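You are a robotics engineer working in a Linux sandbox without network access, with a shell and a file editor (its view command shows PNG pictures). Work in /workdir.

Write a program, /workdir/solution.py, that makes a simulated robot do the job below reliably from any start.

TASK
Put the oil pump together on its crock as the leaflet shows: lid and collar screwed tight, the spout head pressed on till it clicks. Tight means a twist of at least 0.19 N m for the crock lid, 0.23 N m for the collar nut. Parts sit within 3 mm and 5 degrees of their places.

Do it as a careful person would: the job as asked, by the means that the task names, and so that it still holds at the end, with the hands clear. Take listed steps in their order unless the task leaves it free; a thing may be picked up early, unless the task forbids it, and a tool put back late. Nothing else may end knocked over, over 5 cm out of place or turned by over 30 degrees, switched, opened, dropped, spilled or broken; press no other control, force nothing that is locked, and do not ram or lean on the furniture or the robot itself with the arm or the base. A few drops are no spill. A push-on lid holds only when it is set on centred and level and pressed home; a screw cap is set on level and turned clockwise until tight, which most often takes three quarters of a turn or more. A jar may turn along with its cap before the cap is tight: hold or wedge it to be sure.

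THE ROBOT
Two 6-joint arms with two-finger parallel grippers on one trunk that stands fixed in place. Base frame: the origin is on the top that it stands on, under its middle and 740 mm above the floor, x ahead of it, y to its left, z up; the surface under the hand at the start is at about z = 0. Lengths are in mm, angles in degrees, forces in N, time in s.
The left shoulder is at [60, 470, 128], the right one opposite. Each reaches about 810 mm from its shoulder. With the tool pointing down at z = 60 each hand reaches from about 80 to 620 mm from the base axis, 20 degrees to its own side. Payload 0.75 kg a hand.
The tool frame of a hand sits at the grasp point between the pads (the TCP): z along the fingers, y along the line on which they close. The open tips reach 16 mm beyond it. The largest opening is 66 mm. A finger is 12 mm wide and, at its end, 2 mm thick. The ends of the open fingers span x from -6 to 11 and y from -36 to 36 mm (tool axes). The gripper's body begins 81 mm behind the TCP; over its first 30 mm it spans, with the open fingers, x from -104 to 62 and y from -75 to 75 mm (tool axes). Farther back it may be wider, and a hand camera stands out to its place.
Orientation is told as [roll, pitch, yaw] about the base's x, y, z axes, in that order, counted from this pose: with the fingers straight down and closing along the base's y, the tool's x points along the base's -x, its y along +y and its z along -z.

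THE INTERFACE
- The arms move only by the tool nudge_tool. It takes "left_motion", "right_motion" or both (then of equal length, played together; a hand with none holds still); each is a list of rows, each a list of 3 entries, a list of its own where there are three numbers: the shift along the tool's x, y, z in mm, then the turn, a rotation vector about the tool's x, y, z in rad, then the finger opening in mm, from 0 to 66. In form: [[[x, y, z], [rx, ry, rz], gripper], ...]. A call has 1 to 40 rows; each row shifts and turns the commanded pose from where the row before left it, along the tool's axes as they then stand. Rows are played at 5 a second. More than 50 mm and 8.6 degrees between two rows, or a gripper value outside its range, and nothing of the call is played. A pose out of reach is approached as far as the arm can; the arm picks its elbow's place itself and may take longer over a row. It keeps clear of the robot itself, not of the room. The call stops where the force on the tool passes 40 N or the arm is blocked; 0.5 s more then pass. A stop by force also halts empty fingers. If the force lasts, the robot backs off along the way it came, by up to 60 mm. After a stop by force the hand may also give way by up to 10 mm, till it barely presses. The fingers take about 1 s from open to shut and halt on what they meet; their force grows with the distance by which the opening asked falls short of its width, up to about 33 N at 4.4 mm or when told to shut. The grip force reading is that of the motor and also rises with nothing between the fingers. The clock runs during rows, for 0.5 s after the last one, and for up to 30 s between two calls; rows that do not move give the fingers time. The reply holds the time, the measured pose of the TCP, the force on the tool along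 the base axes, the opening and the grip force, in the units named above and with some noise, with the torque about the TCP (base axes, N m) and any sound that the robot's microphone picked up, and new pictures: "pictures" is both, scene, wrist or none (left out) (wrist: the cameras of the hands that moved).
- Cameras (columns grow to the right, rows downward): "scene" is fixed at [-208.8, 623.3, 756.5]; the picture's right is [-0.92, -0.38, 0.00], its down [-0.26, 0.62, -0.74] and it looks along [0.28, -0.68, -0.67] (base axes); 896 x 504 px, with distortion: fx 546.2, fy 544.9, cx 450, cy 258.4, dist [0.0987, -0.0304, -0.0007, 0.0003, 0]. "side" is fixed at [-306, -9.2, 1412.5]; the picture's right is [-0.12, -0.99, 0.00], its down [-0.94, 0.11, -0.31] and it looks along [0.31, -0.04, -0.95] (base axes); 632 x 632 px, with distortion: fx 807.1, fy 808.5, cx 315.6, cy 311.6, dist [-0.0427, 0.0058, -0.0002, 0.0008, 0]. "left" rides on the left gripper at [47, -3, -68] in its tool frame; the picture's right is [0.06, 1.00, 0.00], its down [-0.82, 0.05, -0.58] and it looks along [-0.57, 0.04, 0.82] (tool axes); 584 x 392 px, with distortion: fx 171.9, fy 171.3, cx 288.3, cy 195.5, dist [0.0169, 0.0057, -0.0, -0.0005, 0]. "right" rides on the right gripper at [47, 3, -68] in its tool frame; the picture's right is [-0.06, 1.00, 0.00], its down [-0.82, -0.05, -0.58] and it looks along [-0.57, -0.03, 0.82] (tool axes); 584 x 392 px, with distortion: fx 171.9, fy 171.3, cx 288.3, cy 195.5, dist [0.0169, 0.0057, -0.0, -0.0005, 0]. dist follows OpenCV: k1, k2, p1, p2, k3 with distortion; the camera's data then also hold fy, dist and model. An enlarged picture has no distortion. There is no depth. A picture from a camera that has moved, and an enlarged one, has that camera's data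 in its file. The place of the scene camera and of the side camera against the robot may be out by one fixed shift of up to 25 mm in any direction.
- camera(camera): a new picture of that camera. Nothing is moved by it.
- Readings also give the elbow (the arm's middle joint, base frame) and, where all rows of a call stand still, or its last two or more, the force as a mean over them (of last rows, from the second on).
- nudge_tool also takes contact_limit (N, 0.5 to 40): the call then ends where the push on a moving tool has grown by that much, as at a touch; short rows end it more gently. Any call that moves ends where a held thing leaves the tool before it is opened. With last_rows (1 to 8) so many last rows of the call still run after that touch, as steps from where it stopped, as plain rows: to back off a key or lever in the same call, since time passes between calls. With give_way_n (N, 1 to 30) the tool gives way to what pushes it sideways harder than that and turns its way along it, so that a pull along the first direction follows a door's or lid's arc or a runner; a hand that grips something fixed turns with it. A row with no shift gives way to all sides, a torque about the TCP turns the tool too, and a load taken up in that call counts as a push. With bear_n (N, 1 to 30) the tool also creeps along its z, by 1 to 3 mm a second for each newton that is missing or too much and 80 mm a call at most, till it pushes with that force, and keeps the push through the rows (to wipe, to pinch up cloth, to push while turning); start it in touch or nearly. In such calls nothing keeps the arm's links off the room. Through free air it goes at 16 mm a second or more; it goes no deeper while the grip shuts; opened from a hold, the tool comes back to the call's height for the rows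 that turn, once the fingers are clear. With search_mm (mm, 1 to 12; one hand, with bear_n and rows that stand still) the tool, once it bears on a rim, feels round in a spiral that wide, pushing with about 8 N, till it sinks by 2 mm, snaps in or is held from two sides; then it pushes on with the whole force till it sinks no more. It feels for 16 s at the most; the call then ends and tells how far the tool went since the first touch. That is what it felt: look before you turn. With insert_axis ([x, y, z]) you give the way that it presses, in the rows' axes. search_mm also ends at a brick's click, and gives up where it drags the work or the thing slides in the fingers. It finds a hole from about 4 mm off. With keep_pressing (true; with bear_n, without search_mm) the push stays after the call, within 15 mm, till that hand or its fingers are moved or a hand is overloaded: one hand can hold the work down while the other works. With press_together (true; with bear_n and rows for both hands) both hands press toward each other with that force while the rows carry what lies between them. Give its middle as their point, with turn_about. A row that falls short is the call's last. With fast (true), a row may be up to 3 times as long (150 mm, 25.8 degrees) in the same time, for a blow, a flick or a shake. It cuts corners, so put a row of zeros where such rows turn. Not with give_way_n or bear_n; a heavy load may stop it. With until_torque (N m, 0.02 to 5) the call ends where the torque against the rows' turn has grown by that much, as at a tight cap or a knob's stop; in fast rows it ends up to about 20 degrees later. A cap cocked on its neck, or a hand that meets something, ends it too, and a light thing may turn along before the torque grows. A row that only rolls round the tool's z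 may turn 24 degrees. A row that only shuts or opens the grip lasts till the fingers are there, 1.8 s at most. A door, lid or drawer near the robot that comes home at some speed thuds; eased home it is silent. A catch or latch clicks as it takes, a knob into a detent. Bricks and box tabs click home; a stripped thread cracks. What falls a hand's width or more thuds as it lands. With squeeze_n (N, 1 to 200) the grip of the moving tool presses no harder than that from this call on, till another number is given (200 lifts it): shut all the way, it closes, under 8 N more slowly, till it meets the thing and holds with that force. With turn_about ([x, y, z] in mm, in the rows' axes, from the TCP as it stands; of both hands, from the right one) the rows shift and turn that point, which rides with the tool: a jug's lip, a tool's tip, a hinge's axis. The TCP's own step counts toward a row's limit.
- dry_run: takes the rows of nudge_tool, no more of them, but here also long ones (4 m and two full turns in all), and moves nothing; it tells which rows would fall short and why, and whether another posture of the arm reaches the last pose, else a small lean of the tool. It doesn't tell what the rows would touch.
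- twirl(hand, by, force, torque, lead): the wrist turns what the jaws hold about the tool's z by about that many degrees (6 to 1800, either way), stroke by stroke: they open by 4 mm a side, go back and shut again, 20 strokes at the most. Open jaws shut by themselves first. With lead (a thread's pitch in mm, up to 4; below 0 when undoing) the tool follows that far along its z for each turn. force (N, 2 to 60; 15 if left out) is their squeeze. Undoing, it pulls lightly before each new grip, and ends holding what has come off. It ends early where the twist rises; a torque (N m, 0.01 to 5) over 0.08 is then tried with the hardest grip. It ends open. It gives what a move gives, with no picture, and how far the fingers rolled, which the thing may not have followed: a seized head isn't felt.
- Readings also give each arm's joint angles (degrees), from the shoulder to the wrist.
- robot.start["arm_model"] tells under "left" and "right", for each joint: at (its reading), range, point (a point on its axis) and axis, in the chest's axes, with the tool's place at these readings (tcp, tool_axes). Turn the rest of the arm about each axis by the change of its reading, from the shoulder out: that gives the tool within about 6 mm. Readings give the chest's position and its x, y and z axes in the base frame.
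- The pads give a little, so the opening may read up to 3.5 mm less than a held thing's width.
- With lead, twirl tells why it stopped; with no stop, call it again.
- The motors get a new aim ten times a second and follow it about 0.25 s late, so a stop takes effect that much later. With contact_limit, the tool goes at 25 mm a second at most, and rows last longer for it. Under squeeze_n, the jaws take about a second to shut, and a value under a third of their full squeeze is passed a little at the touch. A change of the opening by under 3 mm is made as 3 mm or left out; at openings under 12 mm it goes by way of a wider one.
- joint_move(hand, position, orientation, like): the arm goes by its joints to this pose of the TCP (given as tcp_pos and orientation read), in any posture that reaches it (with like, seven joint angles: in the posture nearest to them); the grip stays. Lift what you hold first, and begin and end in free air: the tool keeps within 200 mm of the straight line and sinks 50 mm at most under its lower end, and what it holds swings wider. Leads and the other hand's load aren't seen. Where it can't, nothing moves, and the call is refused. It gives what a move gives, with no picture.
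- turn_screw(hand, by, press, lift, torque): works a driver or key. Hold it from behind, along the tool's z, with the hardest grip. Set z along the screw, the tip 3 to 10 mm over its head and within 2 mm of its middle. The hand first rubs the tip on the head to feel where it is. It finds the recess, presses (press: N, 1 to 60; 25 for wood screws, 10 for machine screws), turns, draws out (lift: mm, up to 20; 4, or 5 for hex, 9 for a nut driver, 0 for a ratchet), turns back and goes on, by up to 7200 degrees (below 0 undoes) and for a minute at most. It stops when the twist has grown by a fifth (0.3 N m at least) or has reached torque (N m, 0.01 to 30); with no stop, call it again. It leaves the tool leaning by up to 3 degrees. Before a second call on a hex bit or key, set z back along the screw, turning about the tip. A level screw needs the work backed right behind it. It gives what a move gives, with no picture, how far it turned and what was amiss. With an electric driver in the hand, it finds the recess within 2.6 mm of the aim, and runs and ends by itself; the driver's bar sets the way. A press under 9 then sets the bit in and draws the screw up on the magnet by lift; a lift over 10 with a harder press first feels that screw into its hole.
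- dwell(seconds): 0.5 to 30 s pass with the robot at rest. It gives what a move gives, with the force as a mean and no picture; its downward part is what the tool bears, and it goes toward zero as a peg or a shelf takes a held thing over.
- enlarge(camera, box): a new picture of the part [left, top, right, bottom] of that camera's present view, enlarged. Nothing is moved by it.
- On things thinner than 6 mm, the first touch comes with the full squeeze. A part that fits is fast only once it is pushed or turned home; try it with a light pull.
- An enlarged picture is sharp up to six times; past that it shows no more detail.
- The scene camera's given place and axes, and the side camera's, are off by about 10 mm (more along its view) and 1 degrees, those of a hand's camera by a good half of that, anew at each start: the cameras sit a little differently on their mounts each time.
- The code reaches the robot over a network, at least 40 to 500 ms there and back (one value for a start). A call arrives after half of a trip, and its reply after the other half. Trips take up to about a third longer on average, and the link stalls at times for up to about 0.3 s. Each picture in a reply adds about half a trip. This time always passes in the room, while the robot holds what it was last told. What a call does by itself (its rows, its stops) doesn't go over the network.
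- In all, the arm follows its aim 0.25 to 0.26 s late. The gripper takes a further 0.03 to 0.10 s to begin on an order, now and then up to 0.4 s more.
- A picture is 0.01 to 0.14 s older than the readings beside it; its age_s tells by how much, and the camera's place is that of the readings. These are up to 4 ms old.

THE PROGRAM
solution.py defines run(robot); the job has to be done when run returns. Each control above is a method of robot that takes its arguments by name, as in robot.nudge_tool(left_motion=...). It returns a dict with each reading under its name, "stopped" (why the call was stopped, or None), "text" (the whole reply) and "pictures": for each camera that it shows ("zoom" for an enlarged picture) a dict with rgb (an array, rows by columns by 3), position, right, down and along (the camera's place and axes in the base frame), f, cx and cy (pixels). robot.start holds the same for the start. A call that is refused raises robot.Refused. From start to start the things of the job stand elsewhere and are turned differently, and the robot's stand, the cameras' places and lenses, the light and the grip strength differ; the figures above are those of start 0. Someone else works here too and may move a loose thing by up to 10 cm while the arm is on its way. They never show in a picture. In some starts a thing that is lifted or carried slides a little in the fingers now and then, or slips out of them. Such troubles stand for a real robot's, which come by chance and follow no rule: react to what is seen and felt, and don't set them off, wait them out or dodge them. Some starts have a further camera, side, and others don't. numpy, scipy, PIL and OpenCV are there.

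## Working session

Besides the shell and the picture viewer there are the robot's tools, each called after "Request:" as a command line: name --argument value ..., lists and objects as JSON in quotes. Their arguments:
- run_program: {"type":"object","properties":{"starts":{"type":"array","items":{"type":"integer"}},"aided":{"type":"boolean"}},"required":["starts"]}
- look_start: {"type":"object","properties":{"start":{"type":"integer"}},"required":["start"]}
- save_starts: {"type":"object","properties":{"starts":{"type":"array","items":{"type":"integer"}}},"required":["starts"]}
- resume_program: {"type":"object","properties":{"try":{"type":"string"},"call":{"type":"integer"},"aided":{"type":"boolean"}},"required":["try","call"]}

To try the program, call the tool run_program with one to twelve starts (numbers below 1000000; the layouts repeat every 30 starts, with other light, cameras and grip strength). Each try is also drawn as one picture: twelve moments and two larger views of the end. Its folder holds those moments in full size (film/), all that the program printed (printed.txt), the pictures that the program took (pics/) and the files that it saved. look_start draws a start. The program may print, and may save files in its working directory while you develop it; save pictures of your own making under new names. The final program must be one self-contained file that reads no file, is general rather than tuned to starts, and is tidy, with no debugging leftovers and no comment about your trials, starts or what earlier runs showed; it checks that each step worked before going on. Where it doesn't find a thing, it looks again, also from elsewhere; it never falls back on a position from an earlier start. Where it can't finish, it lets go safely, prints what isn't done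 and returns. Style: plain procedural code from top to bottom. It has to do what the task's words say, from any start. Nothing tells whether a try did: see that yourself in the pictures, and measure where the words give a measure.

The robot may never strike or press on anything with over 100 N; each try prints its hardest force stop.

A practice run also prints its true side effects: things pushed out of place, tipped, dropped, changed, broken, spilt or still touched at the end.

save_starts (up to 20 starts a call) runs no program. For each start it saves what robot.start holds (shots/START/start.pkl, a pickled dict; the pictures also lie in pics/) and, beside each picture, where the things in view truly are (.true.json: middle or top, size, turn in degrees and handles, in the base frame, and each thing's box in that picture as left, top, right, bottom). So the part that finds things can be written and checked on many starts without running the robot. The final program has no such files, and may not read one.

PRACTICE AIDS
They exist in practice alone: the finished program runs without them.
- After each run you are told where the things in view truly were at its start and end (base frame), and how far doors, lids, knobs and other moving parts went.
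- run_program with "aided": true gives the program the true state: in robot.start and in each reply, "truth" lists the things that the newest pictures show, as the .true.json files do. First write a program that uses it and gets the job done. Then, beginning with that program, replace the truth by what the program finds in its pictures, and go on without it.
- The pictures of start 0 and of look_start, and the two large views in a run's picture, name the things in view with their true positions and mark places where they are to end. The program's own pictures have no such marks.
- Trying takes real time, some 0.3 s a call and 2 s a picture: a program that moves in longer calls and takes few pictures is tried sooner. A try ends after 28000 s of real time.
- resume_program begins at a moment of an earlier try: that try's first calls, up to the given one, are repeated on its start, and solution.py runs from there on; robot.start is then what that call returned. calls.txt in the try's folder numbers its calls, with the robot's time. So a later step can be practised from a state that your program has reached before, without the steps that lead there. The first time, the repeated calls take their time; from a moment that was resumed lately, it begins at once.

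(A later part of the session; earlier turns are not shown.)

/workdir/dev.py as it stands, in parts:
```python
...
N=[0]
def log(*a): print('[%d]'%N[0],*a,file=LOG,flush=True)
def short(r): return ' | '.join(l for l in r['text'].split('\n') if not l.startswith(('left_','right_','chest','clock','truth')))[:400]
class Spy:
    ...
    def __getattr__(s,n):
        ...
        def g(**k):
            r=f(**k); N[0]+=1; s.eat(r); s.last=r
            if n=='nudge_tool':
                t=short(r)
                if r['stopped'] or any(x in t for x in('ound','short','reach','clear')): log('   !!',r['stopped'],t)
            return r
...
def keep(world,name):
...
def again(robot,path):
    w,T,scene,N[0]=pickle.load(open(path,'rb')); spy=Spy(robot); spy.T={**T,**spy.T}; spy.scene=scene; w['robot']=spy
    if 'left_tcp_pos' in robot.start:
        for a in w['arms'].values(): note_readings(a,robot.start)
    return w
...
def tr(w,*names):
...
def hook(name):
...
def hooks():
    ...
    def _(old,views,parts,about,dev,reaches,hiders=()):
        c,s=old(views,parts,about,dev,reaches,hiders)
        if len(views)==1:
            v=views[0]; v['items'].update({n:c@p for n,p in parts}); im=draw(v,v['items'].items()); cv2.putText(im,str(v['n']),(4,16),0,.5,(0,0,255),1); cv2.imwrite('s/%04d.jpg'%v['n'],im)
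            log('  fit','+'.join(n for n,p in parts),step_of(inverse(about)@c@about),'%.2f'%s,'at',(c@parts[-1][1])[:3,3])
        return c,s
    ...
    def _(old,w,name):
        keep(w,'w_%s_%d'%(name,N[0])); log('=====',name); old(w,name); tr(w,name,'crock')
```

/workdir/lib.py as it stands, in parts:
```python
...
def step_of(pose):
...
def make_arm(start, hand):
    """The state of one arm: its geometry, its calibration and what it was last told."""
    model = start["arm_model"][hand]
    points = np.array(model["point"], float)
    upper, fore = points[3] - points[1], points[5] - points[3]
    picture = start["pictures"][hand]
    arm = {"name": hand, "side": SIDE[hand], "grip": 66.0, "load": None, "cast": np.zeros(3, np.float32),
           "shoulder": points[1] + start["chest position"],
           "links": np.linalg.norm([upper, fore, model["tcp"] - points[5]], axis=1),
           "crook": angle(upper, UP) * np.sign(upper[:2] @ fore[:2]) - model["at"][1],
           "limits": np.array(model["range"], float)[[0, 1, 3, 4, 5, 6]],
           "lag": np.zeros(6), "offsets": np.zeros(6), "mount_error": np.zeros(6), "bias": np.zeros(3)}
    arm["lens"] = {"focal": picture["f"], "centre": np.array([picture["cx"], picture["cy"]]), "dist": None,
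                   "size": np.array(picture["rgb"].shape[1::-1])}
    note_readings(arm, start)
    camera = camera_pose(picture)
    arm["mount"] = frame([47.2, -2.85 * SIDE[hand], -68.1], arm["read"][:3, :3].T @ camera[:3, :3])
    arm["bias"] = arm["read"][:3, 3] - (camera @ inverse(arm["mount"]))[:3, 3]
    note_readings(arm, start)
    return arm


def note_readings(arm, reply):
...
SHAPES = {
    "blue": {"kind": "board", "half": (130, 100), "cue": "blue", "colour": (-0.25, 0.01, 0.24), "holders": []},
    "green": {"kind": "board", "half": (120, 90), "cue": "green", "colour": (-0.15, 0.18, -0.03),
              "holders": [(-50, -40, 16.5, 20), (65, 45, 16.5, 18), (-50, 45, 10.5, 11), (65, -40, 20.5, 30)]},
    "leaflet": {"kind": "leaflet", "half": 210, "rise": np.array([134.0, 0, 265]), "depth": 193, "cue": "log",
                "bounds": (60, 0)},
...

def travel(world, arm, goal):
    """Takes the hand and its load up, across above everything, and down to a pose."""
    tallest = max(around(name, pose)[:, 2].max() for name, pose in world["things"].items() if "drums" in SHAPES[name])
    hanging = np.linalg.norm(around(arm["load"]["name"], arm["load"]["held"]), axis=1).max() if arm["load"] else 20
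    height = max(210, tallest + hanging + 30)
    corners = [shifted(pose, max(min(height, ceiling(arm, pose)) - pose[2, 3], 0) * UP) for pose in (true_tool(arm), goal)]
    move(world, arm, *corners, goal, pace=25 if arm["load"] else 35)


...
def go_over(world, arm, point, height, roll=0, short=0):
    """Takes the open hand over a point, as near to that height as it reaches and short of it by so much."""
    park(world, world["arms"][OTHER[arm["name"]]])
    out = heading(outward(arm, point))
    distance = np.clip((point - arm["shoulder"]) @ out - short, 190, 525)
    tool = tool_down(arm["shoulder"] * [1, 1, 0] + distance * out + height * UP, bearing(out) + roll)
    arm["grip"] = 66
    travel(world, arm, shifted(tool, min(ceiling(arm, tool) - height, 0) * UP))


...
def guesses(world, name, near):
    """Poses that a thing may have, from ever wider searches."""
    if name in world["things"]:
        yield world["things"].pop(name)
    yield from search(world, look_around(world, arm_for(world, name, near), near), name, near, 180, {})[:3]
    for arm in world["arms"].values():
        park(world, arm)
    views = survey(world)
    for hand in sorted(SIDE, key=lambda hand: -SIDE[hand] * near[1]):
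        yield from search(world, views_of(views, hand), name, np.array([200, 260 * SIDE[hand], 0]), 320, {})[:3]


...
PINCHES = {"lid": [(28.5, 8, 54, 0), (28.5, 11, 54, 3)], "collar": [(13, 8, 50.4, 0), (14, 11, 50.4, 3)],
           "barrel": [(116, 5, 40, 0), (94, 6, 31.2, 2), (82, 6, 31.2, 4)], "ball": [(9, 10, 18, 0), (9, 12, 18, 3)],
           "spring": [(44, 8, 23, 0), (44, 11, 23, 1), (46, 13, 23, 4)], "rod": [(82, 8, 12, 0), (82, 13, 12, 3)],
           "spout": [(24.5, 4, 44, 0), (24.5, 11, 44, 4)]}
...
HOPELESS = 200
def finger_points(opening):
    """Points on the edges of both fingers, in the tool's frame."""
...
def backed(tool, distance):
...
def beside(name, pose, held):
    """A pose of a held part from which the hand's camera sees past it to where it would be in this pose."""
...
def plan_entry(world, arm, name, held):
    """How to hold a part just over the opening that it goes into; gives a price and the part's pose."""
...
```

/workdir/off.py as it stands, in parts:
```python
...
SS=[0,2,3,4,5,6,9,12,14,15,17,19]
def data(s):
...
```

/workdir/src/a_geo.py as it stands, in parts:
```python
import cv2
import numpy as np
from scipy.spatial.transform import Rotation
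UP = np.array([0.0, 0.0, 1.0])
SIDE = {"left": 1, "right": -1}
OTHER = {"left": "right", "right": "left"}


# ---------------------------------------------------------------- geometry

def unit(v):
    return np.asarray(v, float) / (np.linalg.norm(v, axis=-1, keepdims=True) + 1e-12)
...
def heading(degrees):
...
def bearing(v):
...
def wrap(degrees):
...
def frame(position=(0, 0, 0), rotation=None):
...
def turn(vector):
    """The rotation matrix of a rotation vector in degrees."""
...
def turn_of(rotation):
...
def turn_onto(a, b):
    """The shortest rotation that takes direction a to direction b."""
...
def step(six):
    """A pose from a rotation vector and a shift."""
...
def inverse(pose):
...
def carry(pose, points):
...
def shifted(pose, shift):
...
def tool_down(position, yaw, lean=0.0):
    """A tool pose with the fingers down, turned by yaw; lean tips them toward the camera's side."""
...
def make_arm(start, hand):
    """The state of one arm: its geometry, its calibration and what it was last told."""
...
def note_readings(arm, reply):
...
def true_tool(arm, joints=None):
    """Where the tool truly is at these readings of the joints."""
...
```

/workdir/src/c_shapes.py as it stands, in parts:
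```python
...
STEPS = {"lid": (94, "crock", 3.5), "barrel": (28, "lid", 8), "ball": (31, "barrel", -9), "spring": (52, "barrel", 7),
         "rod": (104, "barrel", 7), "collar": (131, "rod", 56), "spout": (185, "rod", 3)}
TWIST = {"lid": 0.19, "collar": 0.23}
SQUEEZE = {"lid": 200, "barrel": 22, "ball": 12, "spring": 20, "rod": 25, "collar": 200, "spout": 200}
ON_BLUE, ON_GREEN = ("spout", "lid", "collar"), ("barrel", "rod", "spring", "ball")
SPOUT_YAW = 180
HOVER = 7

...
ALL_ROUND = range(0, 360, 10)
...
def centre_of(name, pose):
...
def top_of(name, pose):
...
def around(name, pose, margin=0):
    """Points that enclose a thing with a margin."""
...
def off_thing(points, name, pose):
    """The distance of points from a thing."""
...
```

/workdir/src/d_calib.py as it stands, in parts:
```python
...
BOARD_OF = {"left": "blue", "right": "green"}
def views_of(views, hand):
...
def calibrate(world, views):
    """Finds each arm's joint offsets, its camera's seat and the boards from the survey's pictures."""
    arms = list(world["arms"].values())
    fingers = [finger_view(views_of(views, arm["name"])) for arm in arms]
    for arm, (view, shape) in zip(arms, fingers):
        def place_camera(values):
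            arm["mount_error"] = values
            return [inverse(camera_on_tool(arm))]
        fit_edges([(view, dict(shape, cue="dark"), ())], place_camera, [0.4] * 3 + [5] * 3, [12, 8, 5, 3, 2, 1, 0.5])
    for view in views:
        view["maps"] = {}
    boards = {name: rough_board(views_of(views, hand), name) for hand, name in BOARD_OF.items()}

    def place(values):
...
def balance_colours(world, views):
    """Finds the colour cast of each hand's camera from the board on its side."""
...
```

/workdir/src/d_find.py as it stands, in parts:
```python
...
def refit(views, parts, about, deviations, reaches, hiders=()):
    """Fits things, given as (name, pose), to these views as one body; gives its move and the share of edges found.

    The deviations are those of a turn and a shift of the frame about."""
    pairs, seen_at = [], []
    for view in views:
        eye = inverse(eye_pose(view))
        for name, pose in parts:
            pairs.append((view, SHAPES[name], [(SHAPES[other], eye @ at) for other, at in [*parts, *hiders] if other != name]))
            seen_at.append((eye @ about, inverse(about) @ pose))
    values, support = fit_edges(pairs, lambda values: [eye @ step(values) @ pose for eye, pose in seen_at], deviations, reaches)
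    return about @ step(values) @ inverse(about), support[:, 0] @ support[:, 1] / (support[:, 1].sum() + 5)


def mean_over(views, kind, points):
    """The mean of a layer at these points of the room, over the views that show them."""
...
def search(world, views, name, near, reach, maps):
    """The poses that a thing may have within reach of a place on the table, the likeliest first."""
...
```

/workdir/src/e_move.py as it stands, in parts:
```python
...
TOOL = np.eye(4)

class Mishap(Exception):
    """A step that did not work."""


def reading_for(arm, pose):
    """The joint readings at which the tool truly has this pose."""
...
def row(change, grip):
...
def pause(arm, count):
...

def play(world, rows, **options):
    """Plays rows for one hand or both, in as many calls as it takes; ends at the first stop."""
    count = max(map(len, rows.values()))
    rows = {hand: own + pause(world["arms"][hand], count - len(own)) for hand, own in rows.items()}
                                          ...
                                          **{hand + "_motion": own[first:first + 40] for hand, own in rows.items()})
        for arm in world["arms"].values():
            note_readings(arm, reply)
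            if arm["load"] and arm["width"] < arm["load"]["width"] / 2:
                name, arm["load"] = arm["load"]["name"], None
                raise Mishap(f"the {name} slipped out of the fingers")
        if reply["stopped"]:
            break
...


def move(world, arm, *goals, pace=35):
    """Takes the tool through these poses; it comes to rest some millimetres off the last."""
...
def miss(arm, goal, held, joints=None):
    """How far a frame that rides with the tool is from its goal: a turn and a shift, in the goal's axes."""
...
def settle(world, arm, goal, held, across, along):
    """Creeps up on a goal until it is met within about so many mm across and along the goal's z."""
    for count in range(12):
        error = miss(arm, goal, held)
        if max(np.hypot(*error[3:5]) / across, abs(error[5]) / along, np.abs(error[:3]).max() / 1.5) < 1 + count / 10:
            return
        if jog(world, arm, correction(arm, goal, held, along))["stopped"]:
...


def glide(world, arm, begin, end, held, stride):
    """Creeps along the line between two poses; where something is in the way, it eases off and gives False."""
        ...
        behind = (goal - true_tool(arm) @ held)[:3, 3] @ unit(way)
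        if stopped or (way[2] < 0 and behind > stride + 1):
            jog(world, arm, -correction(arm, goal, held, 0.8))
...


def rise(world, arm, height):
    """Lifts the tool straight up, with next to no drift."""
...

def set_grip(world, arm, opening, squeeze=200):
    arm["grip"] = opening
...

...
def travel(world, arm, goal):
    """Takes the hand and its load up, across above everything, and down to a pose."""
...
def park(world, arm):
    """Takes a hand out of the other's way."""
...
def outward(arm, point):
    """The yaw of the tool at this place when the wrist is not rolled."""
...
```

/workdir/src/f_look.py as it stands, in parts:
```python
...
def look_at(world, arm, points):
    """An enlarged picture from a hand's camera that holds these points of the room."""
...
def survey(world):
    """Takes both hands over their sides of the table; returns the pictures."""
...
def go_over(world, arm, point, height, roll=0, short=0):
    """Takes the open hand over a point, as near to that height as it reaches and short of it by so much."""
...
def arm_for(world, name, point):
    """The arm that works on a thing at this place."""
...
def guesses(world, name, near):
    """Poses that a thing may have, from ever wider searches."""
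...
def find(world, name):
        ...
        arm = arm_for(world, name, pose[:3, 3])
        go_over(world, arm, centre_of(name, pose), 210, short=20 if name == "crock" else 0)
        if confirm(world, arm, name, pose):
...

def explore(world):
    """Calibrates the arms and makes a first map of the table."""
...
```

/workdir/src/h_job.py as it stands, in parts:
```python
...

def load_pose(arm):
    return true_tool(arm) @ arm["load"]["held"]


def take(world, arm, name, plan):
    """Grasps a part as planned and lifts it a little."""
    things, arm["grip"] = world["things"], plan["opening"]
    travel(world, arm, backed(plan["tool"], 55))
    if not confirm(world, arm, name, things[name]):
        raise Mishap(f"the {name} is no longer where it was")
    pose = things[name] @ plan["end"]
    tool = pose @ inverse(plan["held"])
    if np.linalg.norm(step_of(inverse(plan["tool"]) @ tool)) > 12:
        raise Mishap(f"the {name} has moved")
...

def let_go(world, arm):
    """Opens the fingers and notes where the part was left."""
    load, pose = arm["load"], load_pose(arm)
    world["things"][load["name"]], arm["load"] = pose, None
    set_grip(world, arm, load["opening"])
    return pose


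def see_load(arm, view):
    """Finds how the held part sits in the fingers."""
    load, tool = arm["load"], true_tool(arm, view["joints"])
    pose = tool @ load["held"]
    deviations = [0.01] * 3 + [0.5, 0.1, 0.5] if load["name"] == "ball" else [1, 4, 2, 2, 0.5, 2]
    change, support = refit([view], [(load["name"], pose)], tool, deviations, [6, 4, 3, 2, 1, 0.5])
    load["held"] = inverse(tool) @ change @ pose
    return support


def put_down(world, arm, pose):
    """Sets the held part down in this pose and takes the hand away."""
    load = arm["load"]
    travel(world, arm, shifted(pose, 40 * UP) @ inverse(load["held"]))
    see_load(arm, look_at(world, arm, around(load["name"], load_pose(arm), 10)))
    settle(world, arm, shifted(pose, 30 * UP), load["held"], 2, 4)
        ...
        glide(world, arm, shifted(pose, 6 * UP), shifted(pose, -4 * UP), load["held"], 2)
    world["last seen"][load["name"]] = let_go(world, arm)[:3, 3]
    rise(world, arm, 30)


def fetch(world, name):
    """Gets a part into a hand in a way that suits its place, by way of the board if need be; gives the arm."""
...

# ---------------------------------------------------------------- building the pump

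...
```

```bash
cd /workdir && cp -r src src_bak1 && python - <<'E'
import re
def sub(path,old,new,count=1):
    s=open(path).read(); assert old in s,(path,old); open(path,'w').write(s.replace(old,new,count))
# shapes
sub('src/c_shapes.py','"spout": (185, "rod", 3)}','"spout": (185, "rod", 6)}')
sub('src/c_shapes.py','TWIST = {"lid": 0.19, "collar": 0.23}\n','TWIST, PITCH = {"lid": 0.19, "collar": 0.23}, {"lid": 4, "collar": 3}\n')
# calibration
sub('src/d_calib.py','''    arms = list(world["arms"].values())
    fingers =''','''    arms = list(world["arms"].values())
    for arm in arms:
        arm["offsets"] = np.zeros(6)
    fingers =''')
sub('src/d_calib.py','''    return support
''','''    if share_found(support[:-2]) < 0.35:
        raise Mishap("the boards are not seen well enough to calibrate the arms")
''')
sub('src/d_find.py','support[:, 0] @ support[:, 1] / (support[:, 1].sum() + 5)','share_found(support)')
open('src/b_view.py','a').write('''

def share_found(support):
    """The share of all outline points of a fit that found an edge."""
    return support[:, 0] @ support[:, 1] / (support[:, 1].sum() + 5)
''')
sub('src/e_move.py','''

class Mishap(Exception):
    """A step that did not work."""
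''','')
sub('src/a_geo.py','''OTHER = {"left": "right", "right": "left"}
''','''OTHER = {"left": "right", "right": "left"}


class Mishap(Exception):
    """A step that did not work."""
''')
# moving
sub('src/e_move.py','''def play(world, rows, **options):''','''def load_pose(arm):
    return true_tool(arm) @ arm["load"]["held"]


def unload(world, arm):
    """Notes where the held part has left the hand; gives its name."""
    name = arm["load"]["name"]
    world["things"][name], world["last seen"][name] = load_pose(arm), centre_of(name, load_pose(arm))
    arm["load"] = None
    return name


def play(world, rows, **options):''')
sub('src/e_move.py','''        for arm in world["arms"].values():
            note_readings(arm, reply)
            if arm["load"] and arm["width"] < arm["load"]["width"] / 2:
                name, arm["load"] = arm["load"]["name"], None
                raise Mishap(f"the {name} slipped out of the fingers")
''','''        world["clicked"] |= bool(re.search("heard:.*(snap|click)", reply["text"]))
        for arm in world["arms"].values():
            note_readings(arm, reply)
        for arm in world["arms"].values():
            if arm["load"] and arm["width"] < arm["load"]["width"] / 2:
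                raise Mishap(f"the {unload(world, arm)} slipped out of the fingers")
''')
sub('src/a_geo.py','import cv2\n','import re\n\nimport cv2\n')
sub('src/e_move.py','''    for count in range(12):
        error = miss(arm, goal, held)
        if max(np.hypot(*error[3:5]) / across, abs(error[5]) / along, np.abs(error[:3]).max() / 1.5) < 1 + count / 10:
''','''    for count in range(-int(np.linalg.norm(miss(arm, goal, held)) / 5), 12):
        error = miss(arm, goal, held)
        if max(np.hypot(*error[3:5]) / across, abs(error[5]) / along, np.abs(error[:3]).max() / 1.5) < 1 + max(count, 0) / 10:
''')
sub('src/e_move.py','(way[2] < 0 and behind > stride + 1)','(way[2] < 0 and behind > stride + 1 and arm["force"][2] > 8)')
sub('src/e_move.py','''def set_grip(''','''def lift_off(world, arm, height):
    """Lifts the tool in one go, which is the way to end a push."""
    move(world, arm, shifted(true_tool(arm), height * UP), pace=10)


def set_grip(''')
# looking
sub('src/f_look.py','go_over(world, arm, centre_of(name, pose), 210, short=20 if name == "crock" else 0)','go_over(world, arm, centre_of(name, pose), 210)')
s=open('src/f_look.py').read(); i=s.index('def explore(world):'); open('src/f_look.py','w').write(s[:i].rstrip()+'\n')
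s=open('src/h_job.py').read()
s=s.replace('''def load_pose(arm):
    return true_tool(arm) @ arm["load"]["held"]


''','')
s=s.replace('''    """Opens the fingers and notes where the part was left."""
    load, pose = arm["load"], load_pose(arm)
    world["things"][load["name"]], arm["load"] = pose, None
    set_grip(world, arm, load["opening"])
    return pose
''','''    """Opens the fingers and takes them up off the part."""
    opening = arm["load"]["opening"]
    unload(world, arm)
    set_grip(world, arm, opening)
    rise(world, arm, 30)
''')
s=s.replace('''    world["last seen"][load["name"]] = let_go(world, arm)[:3, 3]
    rise(world, arm, 30)
''','''    let_go(world, arm)
''')
a=s.index('def see_load'); b=s.index('def put_down')
s=s[:a]+'''def see_load(arm, view):
    """Finds how the held part sits in the fingers, in which it may have slid or swung."""
    name, tool = arm["load"]["name"], true_tool(arm, view["joints"])
    deviations = [0.01] * 3 + [0.5, 0.1, 0.5] if name == "ball" else [1, 4, 2, 2, 0.5, 2]
    fits = []
    for swing, slide in [(0, 0)] + [(swing, slide) for swing in (-20, -10, 0, 10, 20) for slide in (0, 7) if swing or slide]:
        pose = tool @ frame(8 * UP) @ step([0, swing, 0, 0, 0, slide - 8]) @ arm["load"]["held"]
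        change, support = refit([view], [(name, pose)], tool, deviations, [6, 4, 3, 2, 1, 0.5])
        fits.append((support - 0.05 * bool(fits), change @ pose))
        if name == "ball" or fits[0][0] > 0.6:
            break
    arm["load"]["held"] = inverse(tool) @ max(fits, key=lambda fit: fit[0])[1]


'''+s[b:]
a=s.index('# ---------------------------------------------------------------- building the pump')
open('src/h_job.py','w').write(s[:a].rstrip()+'\n')
E
cat > src/i_stack.py <<'E'


# ---------------------------------------------------------------- watching the stack of parts on the crock

def mouth_for(world, name):
    """The middle of the top of what a part goes into or over."""
    return top_of(STEPS[name][1], world["things"][STEPS[name][1]])


def on_axis(world, height):
    """The point of the crock's axis at this height above its foot."""
    return world["things"]["crock"][:3, 3] + height * UP


def seat_of(world, name):
    return frame(on_axis(world, STEPS[name][0]), turn([0, 0, SPOUT_YAW]))


def showing(world, but=None):
    """The things of the stack that can be seen, with their poses."""
    return [(name, world["things"][name]) for name in world["stack"] if name not in (*INSIDE, but)]


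def fit_stack(world, view, reaches, hiders=()):
    """Moves the stack to where a view shows it; tells whether it does."""
    change, support = refit([view], showing(world), world["things"]["crock"], [0.01] * 3 + [reaches[0]] * 2 + [2],
                            reaches, hiders)
    if support > 0.4:
        for name in world["stack"]:
            world["things"][name] = change @ world["things"][name]
        world["last seen"]["crock"] = on_axis(world, 0)
    return support > 0.4


def see_stack(world, arm, newcomer=None):
    """Finds the stack with an empty hand; gives the picture. A newcomer is a part that may be on top of it."""
    things = world["things"]
    parts = {name: inverse(things["crock"]) @ things[name] for name in world["stack"]}
    top = max(top_of(name, things[name])[2] for name in [*parts, newcomer or "crock"])
    for foot in guesses(world, "crock", world["last seen"]["crock"]):
        things.update({name: foot @ pose for name, pose in parts.items()})
        hiders = [(newcomer, seat_of(world, newcomer))] if newcomer else []
        go_over(world, arm, on_axis(world, 0), max(top + 55, 215), short=20)
        view = look_at(world, arm, np.vstack([around(*thing, 12) for thing in showing(world) + hiders]))
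        if fit_stack(world, view, [12, 10, 8, 6, 4, 2, 1], hiders):
            world["stack seen by"] = arm["name"]
            return view
    raise Mishap("the crock is nowhere to be seen")


def bore_contrast(world, arm):
    """Looks straight down the barrel; tells how much lighter its bottom's middle is than the darkest ring around it.

    The empty valve seat is dark, the ball is light within a dark ring, and the spring hides that ring."""
    barrel = world["things"]["barrel"]
    over = top_of("barrel", barrel) + 65 * UP
    tool = tool_down(over, outward(arm, over) + 90 * arm["side"]) @ frame(arm["mount"][:3, 3] * [-1, -1, 0])
    travel(world, arm, tool)
    settle(world, arm, tool, TOOL, 2, 6)
    view = look_at(world, arm, around("barrel", barrel, 6))
    change, _ = refit([view], [("barrel", barrel)], barrel, [0.01] * 3 + [3, 3, 1], [4, 3, 2, 1], showing(world, "barrel"))
    rings = [[radius * heading(degrees) + 12 * UP for degrees in ALL_ROUND] for radius in np.arange(1, 13, 0.5)]
    light = mean_over([view], "log", carry(change @ barrel, rings)).mean(-1)
    return np.median(light[:7]) - np.percentile(light[12:], 10)


def is_on_stack(world, arm, name):
    """Looks whether a part is on the stack, at its seat or above it; if so, notes its pose."""
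    things, stack = world["things"], world["stack"]
    if name in stack:
        stack.remove(name)
    view = see_stack(world, arm, name)
    pose = seat_of(world, name)
    if name in INSIDE:
        contrast = bore_contrast(world, arm)
        there = contrast > 0.55 if name == "ball" else contrast < 0.65 * world["ball's contrast"]
        world.setdefault("ball's contrast", contrast) if there else None
    else:
        poses = [shifted(pose, height * UP) for height in (0, 4, 8, max(things[name][2, 3] - pose[2, 3], 12))]
        if name == "spout":
            poses += [poses[1] @ step([0, 0, yaw, 0, 0, 0]) for yaw in range(8, 360, 8)]
        fits = [(*refit([view], [(name, pose)], pose, [2, 2, 4, 1, 1, 4], [4, 3, 2, 1, 0.5], showing(world)), pose)
                for pose in poses]
        change, support, pose = max(fits, key=lambda fit: fit[1])
        pose = change @ pose
        there = support > 0.5
    if there:
        things[name] = pose
        stack.append(name)
    return there


def off_seat(world, name):
    """How far a part of the stack is from its seat: a turn and a shift."""
    seat, pose = seat_of(world, name), world["things"][name]
    return np.r_[turn_of(turn_onto(UP, pose[:3, 2]))[:2], wrap(bearing(pose[:3, 0]) - SPOUT_YAW) * (name == "spout"),
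                 (pose - seat)[:3, 3]]


def is_home(world, name):
    error = off_seat(world, name)
    return np.abs(error[:3]).max() < 4 and np.hypot(*error[3:5]) < 3 and abs(error[5]) < 3.5
E
cat > src/j_build.py <<'E'


# ---------------------------------------------------------------- setting parts on and making them fast

def aim(world, arm, name):
    """Brings the held part just over its opening, by looking at both together; gives its pose there."""
    load, things, base = arm["load"], world["things"], STEPS[name][1]
    price, goal = plan_entry(world, arm, name, load["held"])
    if price > HOPELESS:
        raise Mishap(f"the {name} sits badly in the fingers")
    travel(world, arm, shifted(beside(name, goal, load["held"]), 10 * UP) @ inverse(load["held"]))
    for first in (True, False, False, False):
        settle(world, arm, beside(name, goal, load["held"]) if first else goal, load["held"], 3 if first else 1, 3)
        view = look_at(world, arm, np.vstack([around(name, load_pose(arm), 6), around(*showing(world)[-1], 6)[12:]]))
        before = load["held"]
        see_load(arm, view)
        hiders = [(name, load_pose(arm))]
        if first and not fit_stack(world, view, [5, 4, 3, 2, 1], hiders):
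            world["stack seen by"] = None
            raise Mishap("the crock is not where it was")
        if first or name in ON_GREEN:
            deviations = [1.5, 1.5, 0.01, 0.5, 0.5, 1] if base == "rod" else [0.01] * 3 + [1, 1, 0.5]
            things[base] = refit([view], [(base, things[base])], things[base], deviations, [3, 2, 1, 0.5],
                                 hiders + showing(world, base))[0] @ things[base]
        goal = frame(mouth_for(world, name) + HOVER * UP, goal[:3, :3])
        if not first and np.linalg.norm((load["held"] - before)[:3, 3]) < 1.5:
            break
    settle(world, arm, goal, load["held"], 0.5, 2)
    return goal


def lowest_pose(world, arm, name, goal):
    """The lowest pose on the crock's axis to which a held part can go with the fingers clear of the stack."""
    fingers = np.vstack([finger_points(arm["load"]["width"]), finger_points(arm["load"]["opening"])])
    for height in range(STEPS[name][0] + 4, 220):
        pose = frame(on_axis(world, height), goal[:3, :3])
        points = carry(pose @ inverse(arm["load"]["held"]), fingers)
        if min(off_thing(points, *thing).min() for thing in showing(world)) > 4:
            break
    return pose


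def insert(world, arm, name):
    """Lowers the held part into or over its opening as far as it goes; where it catches, aims anew."""
    for aside in ((0, 0), (0, 0), (1.2, 0), (-1.2, 0), (0, 1.2), (0, -1.2)):
        goal = shifted(aim(world, arm, name), [*aside, 0])
        lowest, held = lowest_pose(world, arm, name, goal), arm["load"]["held"]
        entered = shifted(goal, max(lowest[2, 3] - goal[2, 3], -HOVER - (28 if name == "collar" else 8)) * UP)
        if glide(world, arm, goal, entered, held, 2.5) and entered[2, 3] > lowest[2, 3] + 1:
            glide(world, arm, entered, lowest, held, 3 if name in TWIST else 5)
        if mouth_for(world, name)[2] - load_pose(arm)[2, 3] > STEPS[name][2]:
            return
        print(f"The {name} caught on its way in; aiming again.")
        rise(world, arm, goal[2, 3] + 8 - load_pose(arm)[2, 3])
    raise Mishap(f"the {name} does not go in")


def grip_pose(name, position, yaw):
    """The tool's pose for holding an upright part from straight above."""
    height, depth, _, _ = PINCHES[name][0]
    return tool_down(position + (height + depth) * UP, yaw)


def regrip(world, arm, name, tool, clear):
    """Takes hold of a part of the stack, coming down to this pose of the tool from so far above it."""
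    move(world, arm, frame(true_tool(arm)[:3, 3], tool[:3, :3]))
    settle(world, arm, backed(tool, clear), TOOL, 1.5, 3)
    glide(world, arm, backed(tool, clear), tool, TOOL, 3)
    settle(world, arm, tool, TOOL, 0.6, 1.2)
    set_grip(world, arm, 0, SQUEEZE[name])
    if abs(arm["width"] + 1 - PINCHES[name][0][2]) > 3.5:
        raise Mishap(f"the fingers did not close on the {name}")


def screw(world, arm, degrees, **options):
    """Rolls the hand clockwise while it presses down; gives the twist against it and whether it was stopped."""
    count = int(np.ceil(degrees / 4))
    rows = [row(step([0, 0, degrees / count, 0, 0, 0]), 0)] * count
    reply = play(world, {arm["name"]: rows + pause(arm, 1)}, **options)
    return -np.array(reply[arm["name"] + "_torque"]) @ true_tool(arm)[:3, 2], reply["stopped"]


def stroke_left(arm):
    return 168 + arm["side"] * arm["joints"][5]


def tighten(world, arm, wanted):
    """Turns on in small steps, bearing down hard enough to keep the crock still; tells whether the twist came."""
    twists = [0.0]
    while len(twists) < 16 and stroke_left(arm) > 3:
        twists.append(screw(world, arm, np.clip((wanted - twists[-1]) / 0.07, 1.5, 4), bear_n=16)[0])
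        if twists[-1] >= wanted:
            return True
        if len(twists) > 5 and twists[-1] < twists[-5] + 0.03:
            break
    return False


def screw_on(world, arm, name):
    """Screws a part that sits on its thread until it is tight, gripping anew whenever the wrist is wound up."""
    over, drags, clear = off_seat(world, name)[5], [0.06], 30
    for _ in range(9):
        position = on_axis(world, STEPS[name][0] + max(over, 0))
        tool = grip_pose(name, position, outward(arm, position) + 160)
        regrip(world, arm, name, tool, clear)
        tight, clear, stroke = False, 6, stroke_left(arm)
        while not tight and stroke_left(arm) > 20 and true_tool(arm)[2, 3] > tool[2, 3] - 4:
            twist, stopped = screw(world, arm, min(stroke_left(arm) - 12, 156), bear_n=5, until_torque=0.1)
            if not stopped:
                drags.append(twist)
            elif true_tool(arm)[2, 3] > tool[2, 3] - 7:
                tight = tighten(world, arm, np.clip(np.median(drags), 0.03, 0.12) + max(TWIST.values()) + 0.07)
        over -= PITCH[name] * (stroke - stroke_left(arm)) / 360
        set_grip(world, arm, 66)
        lift_off(world, arm, 35 if tight else 12)
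        if tight:
            return
    raise Mishap(f"the {name} does not get tight")


def press_on(world, arm, name):
    """Presses a part of the stack straight down: the spout head ever harder till it clicks, others lightly."""
    pose = world["things"][name]
    yaw = bearing(pose[:3, 0]) - SPOUT_YAW if name == "spout" else outward(arm, pose[:3, 3])
    regrip(world, arm, name, grip_pose(name, pose[:3, 3], yaw), 30)
    if name == "spout" and abs(wrap(yaw)) > 2:
        move(world, arm, grip_pose(name, pose[:3, 3], 0))
    for force in range(8, 30, 3) if name == "spout" else (4, 6):
        if not (name == "spout" and world["clicked"]):
            play(world, {arm["name"]: pause(arm, 10)}, bear_n=force)
    set_grip(world, arm, 66)
    lift_off(world, arm, 35)
    if name == "spout" and not world["clicked"]:
        raise Mishap("the spout head does not click")


# ---------------------------------------------------------------- the job

def explore(world):
    """Calibrates the arms and makes a first map of the table."""
    views = survey(world)
    calibrate(world, views)
    balance_colours(world, views)
    things = world["things"]
    middle = (things["blue"][:3, 3] + things["green"][:3, 3]) / 2
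    things["leaflet"] = search(world, views, "leaflet", middle + [170, 0, 0], 200, {})[0]
    things["crock"] = search(world, views, "crock", middle, 200, {})[0]
    for hand, names in (("left", ON_BLUE), ("right", ON_GREEN)):
        maps = {}
        for name in names:
            things[name] = search(world, views_of(views, hand), name, things[BOARD_OF[hand]][:3, 3], 260, maps)[0]
    world["last seen"] = {name: centre_of(name, things[name]) for name in STEPS} | {"crock": middle}


def mount(world, name):
    """Does one step of the leaflet, or what is left of it."""
    arm = arm_for(world, name, world["last seen"][name])
    at_stack = np.hypot(*(world["last seen"][name] - world["last seen"]["crock"])[:2]) < 50
    if not (at_stack and name in world["things"] and is_on_stack(world, arm, name)):
        if world["stack seen by"] != arm["name"]:
            see_stack(world, arm)
        arm = fetch(world, name)
        world["clicked"] = False
        insert(world, arm, name)
        let_go(world, arm)
        if not is_on_stack(world, arm, name):
            raise Mishap(f"the {name} did not stay where it was put")
    if name in TWIST:
        screw_on(world, arm, name)
    elif name == "spout" or not is_home(world, name):
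        press_on(world, arm, name)
    else:
        return
    if not (is_on_stack(world, arm, name) and is_home(world, name)):
        raise Mishap(f"the {name} does not sit right")


def back_off(world):
    """Gets both hands empty and clear of things."""
    for arm in world["arms"].values():
        if arm["load"]:
            rise(world, arm, 30)
            put_down(world, arm, arm["load"]["home"])
        elif arm["grip"] < 66 or true_tool(arm)[2, 3] < 230:
            set_grip(world, arm, min(max(arm["grip"], arm["width"] + 16), 66))
            lift_off(world, arm, 35)


def retire(world):
    for arm in world["arms"].values():
        if arm["load"]:
            raise Mishap(f"the {arm['load']['name']} is still in the hand")
        park(world, arm)


def persist(world, task, *arguments):
    """Tries a task a few times, backing off after each mishap; tells whether it worked."""
    for count in range(6):
        try:
            if count:
                back_off(world)
            task(world, *arguments)
            return True
        except (Mishap, world["robot"].Refused) as mishap:
            print(f"Mishap: {mishap}.")
    return False


def new_world(robot):
    return {"robot": robot, "arms": {hand: make_arm(robot.start, hand) for hand in SIDE}, "things": {}, "last seen": {},
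            "stack": ["crock"], "stack seen by": None, "tried": [], "clicked": False}


def run(robot):
    world, to_do = new_world(robot), list(STEPS)
    if persist(world, explore):
        while to_do and persist(world, mount, to_do[0]):
            to_do.pop(0)
    persist(world, retire)
    print("Not done: " + ", ".join(to_do) + "." if to_do else "The pump is put together.")
E
python - <<'E'
p='/workdir/src/c_shapes.py'; s=open(p).read()
s=s.replace('SPOUT_YAW = 180\n','INSIDE = ("ball", "spring")\nSPOUT_YAW = 180\n'); open(p,'w').write(s)
p='/workdir/src/i_stack.py'; s=open(p).read()
s=s.replace('''        world.setdefault("ball's contrast", contrast) if there else None
''','''        world[name + "'s contrast"] = contrast
'''); open(p,'w').write(s)
E
cat build.py; python build.py; cat off.py; cat t.py
```

```text
import glob
open('/workdir/lib.py','w').write(''.join(open(f).read() for f in sorted(glob.glob('/workdir/src/*.py'))))
import pickle,time
from lib import *
from mont import mont
np.set_printoptions(suppress=True,linewidth=200,precision=2)
NAMES={'crock lid':'lid','collar nut':'collar','spout head':'spout','pump barrel':'barrel','valve ball':'ball','pump spring':'spring','piston rod':'rod','stoneware crock':'crock','blue drying board':'blue','green drying board':'green'}
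def load(path):
    log=pickle.load(open(path,'rb')); st=log[0][1]
    arms={h:make_arm(st,h) for h in SIDE}; views=[]; T={}
    for tag,r in log:
        for t in r.get('truth',[]): T[NAMES.get(t['name'],t['name'])]=t
        if 'left_tcp_pos' in r:
            for a in arms.values(): note_readings(a,r)
        z=(r.get('pictures') or {}).get('zoom')
        if z is not None:
            h=min(arms,key=lambda h:np.linalg.norm(arms[h]['read'][:3,3]-z['position']))
            v=make_view(z,arms[h]); v['tag']=NAMES.get(tag[5:],'zoom'); views.append(v)
    return st,arms,views,T
def show(v,items,gamma=.7,free=False,up=1):
    im=(255*(np.clip(np.exp(v['log'])-15,0,255)/255)**gamma).astype(np.uint8)[...,::-1].copy()
    if free: im[layer(v,'free')<.5,2]=160
    if up!=1: im=cv2.resize(im,None,fx=up,fy=up,interpolation=cv2.INTER_CUBIC)
    for sh,pose in items:
        A=inverse(eye_pose(v))@pose; eye=inverse(A)[:3,3]
        P=outline(sh,eye,max(.5,6/up*np.linalg.norm(eye)/v['focal'][0]))[0]
        L=carry(A,P)
        for u in (project(v,L[L[:,2]>10])+.5)*up-.5:
            if np.abs(u).max()<5000: cv2.circle(im,tuple(np.round(u*16).astype(int)),12,(255,0,255),-1,cv2.LINE_AA,4)
    return im
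def tpose(t,name):
    if name in('blue','green'): return frame(np.r_[t['centre'][:2],0],turn([0,0,t['yaw']+90]))
    return frame(np.r_[t['centre'][:2],t['foot_top_z'][0]])
def free_fit(v,items,reaches,sd=(1,1,1,4,4,4),about=None):
    """free correction of one view against known things; returns camera pose"""
    E=v.get('E',eye_pose(v)); c=frame(about) if about is not None else frame(E[:3,3]+200*E[:3,2])
    def place(x):
        place.E=c@step(x)@inverse(c)@E; e=inverse(place.E); return [e@p for s,p in items]
    x,sup=fit_edges([(v,s,()) for s,p in items],place,sd,reaches)
    v['E']=place.E; return x,sup
def pin(v):
    w=dict(v); w['maps']=dict(v['maps']); w['maps'][('free',0.0)]=layer(v,'free'); w['arm']=None; w['given']=v.get('E',eye_pose(v)); w['slack']=np.zeros(6); return w
def rzmap(items,shape,rr,zz):
    acc=np.zeros((len(zz),len(rr)));cnt=acc+1e-6
    a=np.linspace(0,2*np.pi,72,endpoint=False);c,s=np.cos(a),np.sin(a)
    for v,pose in items:
        A=inverse(v['E'])@pose; eye=inverse(A)[:3,3]; img=layer(v,'log',.8); fr=layer(v,'free')
        Rr,Z=np.meshgrid(rr,zz); P=np.stack([Rr[...,None]*c,Rr[...,None]*s,Z[...,None]+0*c],-1)
        u=project(v,carry(A,P)); t=unit(project(v,carry(A,P+.1*np.c_[-s,c,0*c]))-u); n=np.stack([-t[...,1],t[...,0]],-1)
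        g=np.linalg.norm(sample(img,u+.5*n)-sample(img,u-.5*n),axis=-1); ok=sample(fr,u)>.99
        acc+=(g**2/(g**2+.04**2)*ok).sum(-1); cnt+=ok.sum(-1)
    return acc/cnt
def rzshow(m,shape,rr,zz,k):
    im=cv2.applyColorMap((255*np.clip((m-np.percentile(m,5))/(m.max()-np.percentile(m,5)),0,1)).astype(np.uint8),cv2.COLORMAP_INFERNO)
    d=rr[1]-rr[0]; im=cv2.resize(im,None,fx=k*d,fy=k*d,interpolation=cv2.INTER_LINEAR)[::-1].copy()
    f=lambda r,z:(int((r-rr[0]+d/2)*k),int((zz[-1]+d/2-z)*k))
    pr=shape['profile']
    for p,q in zip(pr[:-1],pr[1:]): cv2.line(im,f(*p),f(*q),(0,255,0),1)
    for r in range(int(rr[0]),int(rr[-1])+1):
        if r%5==0: cv2.putText(im,str(r),(f(r,0)[0]-8,im.shape[0]-10),0,.4,(255,255,255)); cv2.line(im,(f(r,0)[0],im.shape[0]-7),(f(r,0)[0],im.shape[0]),(255,255,255))
    for z in range(int(zz[0]),int(zz[-1])+1):
        if z%5==0: cv2.putText(im,str(z),(8,f(0,z)[1]+4),0,.4,(255,255,255)); cv2.line(im,(0,f(0,z)[1]),(7,f(0,z)[1]),(255,255,255))
    return im
def refit_profile(items,shape,fixed,reach=1.0,prior=.5):
    """joint fit of poses and profile; items (view,pose); fixed: list of (vertex,0|1)"""
    pr=shape['profile'].copy(); n=len(pr); S=np.eye(2*n)/prior**2; b=np.zeros(2*n); rec=[]
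    for i,j in fixed: S[2*i+j,2*i+j]+=1e9
    cnt=np.zeros((n,2))
    for v,pose in items:
        e=edge_profiles(v,shape,inverse(v['E'])@pose,reach)
        if e is None: continue
        d,w=nearest_edges(e,np.zeros(len(e['points'])),e['spread']*.6); w0=w.copy(); w=w/e['noise']**2
        P=e['points']; r=np.hypot(P[:,0],P[:,1]); J=e['jacobian']; Jr=(J[:,3]*P[:,0]+J[:,4]*P[:,1])/r; Jz=J[:,5]
        B=np.zeros((len(P),2*n))
        for k in range(len(P)):
            q=np.array([r[k],P[k,2]]); dv=np.linalg.norm(pr-q,axis=1)
            if dv.min()<1e-4: i=dv.argmin(); B[k,2*i:2*i+2]=Jr[k],Jz[k]; cnt[i]+=w0[k],1
            else:
                sg=pr[1:]-pr[:-1]; t=np.clip(((q-pr[:-1])*sg).sum(1)/(sg*sg).sum(1),0,1); i=np.linalg.norm(pr[:-1]+t[:,None]*sg-q,axis=1).argmin()
                B[k,2*i]=Jr[k]*(1-t[i]);B[k,2*i+2]=Jr[k]*t[i]
        H=(J.T*w)@J+np.diag(1/np.array([.15,.15,.01,1,1,1])**2); C=(J.T*w)@B; g=(J.T*w)@d; Hi=np.linalg.inv(H)
        S+=(B.T*w)@B-C.T@Hi@C; b+=(B.T*w)@d-C.T@Hi@g; rec.append((v,pose,Hi,C,g))
    x=np.linalg.solve(S,b)
    for v,pose,Hi,C,g in rec: v['E']=pose@inverse(step(Hi@(g-C@x)))@inverse(pose)@v['E']
    return lathe(pr+x.reshape(-1,2),shape['faint']),cnt[:,0]/np.maximum(cnt[:,1],1)
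def load2(path):
    log=pickle.load(open(path,'rb')); st=log[0][2]
    arms={h:make_arm(st,h) for h in SIDE}; views=[]; T={}
    for n,k,r in log:
        for t in r.get('truth',[]) or []: T[NAMES.get(t['name'],t['name'])]=t
        if 'left_tcp_pos' in r:
            for a in arms.values(): note_readings(a,r)
        if n=='enlarge' and k['camera'] in arms: views.append(make_view(r['pictures']['zoom'],arms[k['camera']]))
    return st,arms,views,T
SS=[0,2,3,4,5,6,9,12,14,15,17,19]
def data(s):
    import os
    st,arms,views,T=load2(f'runs/018_start{s}/log.pkl'); w={'arms':arms,'things':{}}; f=f'v/cal{s}.pkl'
    if not os.path.exists(f):
        calibrate(w,views); pickle.dump(({h:(a['offsets'],a['mount_error']) for h,a in arms.items()},w['things'],[v['slack'] for v in views]),open(f,'wb'))
    c,w['things'],sl=pickle.load(open(f,'rb'))
    for h in c: arms[h]['offsets'],arms[h]['mount_error']=c[h]
    for v,x in zip(views,sl): v['slack']=x; v['maps']={}
    balance_colours(w,views)
    return w,views,T
from off import *
import lib,sys
F=[]; f0=lib.fit_resting
def f1(*a):
    r=f0(*a); F.append(r); return r
lib.fit_resting=f1
for s in map(int,sys.argv[1:]):
    w,views,T=data(s); t=time.time(); out=[]; M={'left':{},'right':{},'both':{}}; ims=[]
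    for n,h in [('leaflet','both'),('collar','left'),('barrel','right'),('rod','right'),('spring','right'),('ball','right')]:
        V=[v for v in views if h in('both',v['arm']['name'])]
        near,reach=(np.array([350.,0,0]),200) if h=='both' else (w['things'][BOARD_OF[h]][:3,3],260)
        F.clear(); P=search(w,V,n,near,reach,M[h])[0]; w['things'][n]=P; tc=np.array(T[n if n!='leaflet' else 'oil pump leaflet']['centre'])
        c=carry(P,{'spout':[30,0,16.5],'leaflet':[96,0,133]}.get(n,middle_of(n)[:3,3])); sc=[x for x,Q in F if Q is P][0]
        oth=[x-remoteness(Q[:3,3],near) for x,Q in F if np.linalg.norm(Q[:3,3]-P[:3,3])>5 or (n in('spout','barrel','rod') and angle(Q[:3,2],P[:3,2])>15)]
        out.append('%s %.2f/%.2f %s t%d/%d'%(n[:3],sc,max(oth,default=0),str((c-tc).round().astype(int).tolist()).replace(' ',''),angle(P[:3,2],UP),T[n]['tilt'] if n in T else 0))
    print(s,'|'.join(out),round(time.time()-t),flush=True)
    pickle.dump(w['things'],open(f'v/things{s}.pkl','wb'))
```

```bash
cd /workdir && python - <<'E'
def sub(path,old,new,count=1):
    s=open(path).read(); assert old in s,(path,old); open(path,'w').write(s.replace(old,new,count))
sub('src/j_build.py','''    move(world, arm, frame(true_tool(arm)[:3, 3], tool[:3, :3]))
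''','''    move(world, arm, backed(tool, clear + 4))
''')
sub('src/e_move.py','''def travel(world, arm, goal):
    """Takes the hand and its load up, across above everything, and down to a pose."""
    tallest = max(around(name, pose)[:, 2].max() for name, pose in world["things"].items() if "drums" in SHAPES[name])
''','''def tallest(world):
    return max(around(name, pose)[:, 2].max() for name, pose in world["things"].items() if "drums" in SHAPES[name])


def travel(world, arm, goal):
    """Takes the hand and its load up, across above everything, and down to a pose."""
''')
sub('src/e_move.py','height = max(210, tallest + hanging + 30)','height = max(210, tallest(world) + hanging + 30)')
sub('src/f_look.py','''    out = heading(outward(arm, point))
    distance =''','''    out = heading(outward(arm, point))
    if np.hypot(*(point - world["last seen"]["crock"])[:2]) < 140:
        height = max(height, tallest(world) + 55)
    distance =''')
sub('src/i_stack.py','''    top = max(top_of(name, things[name])[2] for name in [*parts, newcomer or "crock"])
''','')
sub('src/i_stack.py','go_over(world, arm, on_axis(world, 0), max(top + 55, 215), short=20)','go_over(world, arm, on_axis(world, 0), 215, short=20)')
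sub('src/f_look.py','''    if np.hypot(*(point - world["last seen"]["crock"])[:2]) < 140:
''','''    if np.hypot(*(point - world["things"]["crock"][:3, 3])[:2]) < 140:
''')
sub('src/f_look.py','''    if name in world["things"]:
        yield world["things"].pop(name)
''','''    if name in world["things"]:
        yield world["things"][name]
''')
sub('src/f_look.py','''            return arm
    raise Mishap(f"the {name} is nowhere''','''            return arm
        world["things"].pop(name, None)
    raise Mishap(f"the {name} is nowhere''')
s=open('dev.py').read()
s=s.replace("""        keep(w,'w_%s_%d'%(name,N[0])); log('=====',name); old(w,name); tr(w,name,'crock')
""","""        keep(w,'w_%s_%d'%(name,N[0])); log('=====',name)
        try: old(w,name)
        except Exception as e: log('  EXC',repr(e)); raise
        finally: tr(w,name,'crock')
    @hook('is_on_stack')
    def _(old,w,arm,name):
        Q[0]=name=='spout'; r=old(w,arm,name); Q[0]=False; log('  on_stack',name,r,off_seat(w,name)); tr(w,name); return r
    @hook('bore_contrast')
    def _(old,w,arm):
        r=old(w,arm); log('  bore %.2f'%r); return r
    @hook('share_found')
    def _(old,s):
        r=old(s)
        if len(s)>30: log('  calibration support %.2f'%r)
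        return r
    @hook('play')
    def _(old,w,rows,**k):
        r=old(w,rows,**k)
        if 'bear_n' in k and not any(any(x[1]) for x in list(rows.values())[0]):
            a=w['arms'][list(rows)[0]]; log('  bear',k['bear_n'],true_tool(a)[:3,3],a['force'],w['clicked'])
        return r
    @hook('new_world')
    def _(old,robot):
        w=old(robot); w['robot']=Spy(robot); return w
""")
s=s.replace("N=[0]\n","N=[0]; Q=[False]; BEST={}\n")
s=s.replace("""            v=views[0]; v['items'].update(""","""            v=views[0]; key=(v['n'],parts[-1][0],len(parts))
            if s<BEST.get(key,0):
                if not Q[0]: log('  (fit)',key[1],step_of(inverse(about)@c@about),'%.2f'%s)
                return c,s
            BEST[key]=s; v['items'].update(""")
s=s.replace("('ound','short','reach','clear')","('heard','short','reach','clear')")
s=s.replace("if not l.startswith(('left_','right_','chest','clock','truth'))","if not l.startswith(('left_','right_','chest','clock','truth','left joints allow','right joints allow'))")
s=s.replace("w,T,scene,N[0]=pickle.load(open(path,'rb'));","w,T,scene,N[0]=pickle.load(open(path,'rb')); w.setdefault('clicked',False);")
open('dev.py','w').write(s)
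E
python build.py; cat > t3.py <<'E'
from off import *
import lib
for s in SS[:12]:
    w,views,T=data(s); m=(w['things']['blue'][:3,3]+w['things']['green'][:3,3])/2; t=time.time()
    w['things']['leaflet']=search(w,views,'leaflet',m+[170,0,0],200,{})[0]
    P=search(w,views,'crock',m,200,{}); print(s,[p[:3,3].round() for p in P],T['crock']['centre'],round(time.time()-t),flush=True)
E
python t3.py
cat > solution.py <<'E'
import sys; sys.path.insert(0,'/workdir')
import dev, lib
from dev import *
def run(robot):
    hooks(); w=again(robot,'/workdir/runs/023_start0/w_spout_507.pkl'); L=w['arms']['left']
    try:
        lib.persist(w,lib.mount,'spout'); lib.persist(w,lib.retire)
    except Exception: log(traceback.format_exc()); print(traceback.format_exc()[-600:])
E
```

```text
0 [array([192., -23.,   0.]), array([238., 173.,  -0.])] [187.0, -20.0, 54.0] 7
2 [array([212., 140.,   0.]), array([189., -12.,   0.])] [187.0, -20.0, 54.0] 7
3 [array([191., -23.,  -0.]), array([183., -50.,   0.])] [187.0, -20.0, 54.0] 7
4 [array([181., -24.,   3.]), array([223., 153.,  -0.])] [187.0, -20.0, 54.0] 7
5 [array([138., -21.,   1.]), array([136., -23.,   1.])] [137.0, -20.0, 54.0] 7
6 [array([193., -22.,  -1.]), array([176., 142.,  -0.])] [187.0, -20.0, 54.0] 7
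9 [array([184., -21.,   0.]), array([179., -41.,  -0.])] [187.0, -20.0, 54.0] 7
12 [array([193., -20.,   1.]), array([215., 149.,   0.])] [187.0, -20.0, 54.0] 7
14 [array([192., -18.,  -0.]), array([176., 150.,  -0.])] [187.0, -20.0, 54.0] 7
15 [array([186., -23.,   0.]), array([204., 180.,  -0.])] [187.0, -20.0, 54.0] 7
17 [array([189., -22.,  -0.]), array([237., 171.,  -0.])] [187.0, -20.0, 54.0] 7
19 [array([194., -19.,   0.]), array([186., -73.,  -0.])] [187.0, -20.0, 54.0] 7
```

Request:
resume_program --try "023_start0" --call 507 --aided true

```text
start 0: the program ran to its end; ended at 1284 s after 147 calls; force stops 1, the hardest at 40 N; side effects: none; picture: runs/025_start0/film.png
truly, at the start (base frame, mm): pump barrel middle [71.0, -350.0, 60.0], turned -38.0 degrees; valve ball middle [156.0, -165.0, 17.0], turned 26.0 degrees; pump spring middle [267.0, -188.0, 34.0], turned -82.0 degrees; piston rod middle [119.0, -278.0, 56.0], turned -95.0 degrees; crock lid middle [252.0, 157.0, 31.0], turned 111.0 degrees; collar nut middle [23.0, 155.0, 16.0], turned 78.0 degrees; spout head middle [50.0, 314.0, 25.0], turned -177.0 degrees; oil pump leaflet middle [434.0, -51.0, 133.0], turned -92.0 degrees; napkin middle [362.0, -571.0, 16.0], its own corners [[402.0, -603.0, 1.0], [350.0, -662.0, 16.0], [258.0, -541.0, 1.0], [460.0, -445.0, 1.0]], 34% lying open; stoneware crock middle [187.0, -20.0, 54.0], turned -90.0 degrees; blue drying board middle [167.0, 220.0, 4.0], turned -90.0 degrees; green drying board middle [171.0, -241.0, 15.0], turned -93.0 degrees
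truly, at the end (base frame, mm): piston rod middle [188.0, -22.0, 152.0], turned 178.0 degrees; crock lid middle [188.0, -21.0, 117.0], turned 28.0 degrees; collar nut middle [188.0, -21.0, 142.0], turned -151.0 degrees; spout head middle [158.0, -22.0, 202.0], turned -90.0 degrees; green drying board middle [170.0, -241.0, 15.0], turned -92.0 degrees; blue drying board middle [167.0, 220.0, 4.0], turned -90.0 degrees; stoneware crock middle [188.0, -21.0, 54.0], turned -92.0 degrees; napkin middle [362.0, -571.0, 16.0], its own corners [[402.0, -603.0, 1.0], [350.0, -662.0, 16.0], [258.0, -541.0, 1.0], [460.0, -445.0, 1.0]], 34% lying open; oil pump leaflet middle [434.0, -51.0, 133.0], turned -92.0 degrees
The spout caught on its way in; aiming again.
Mishap: the spout head does not click.
Mishap: the spout does not sit right.
```

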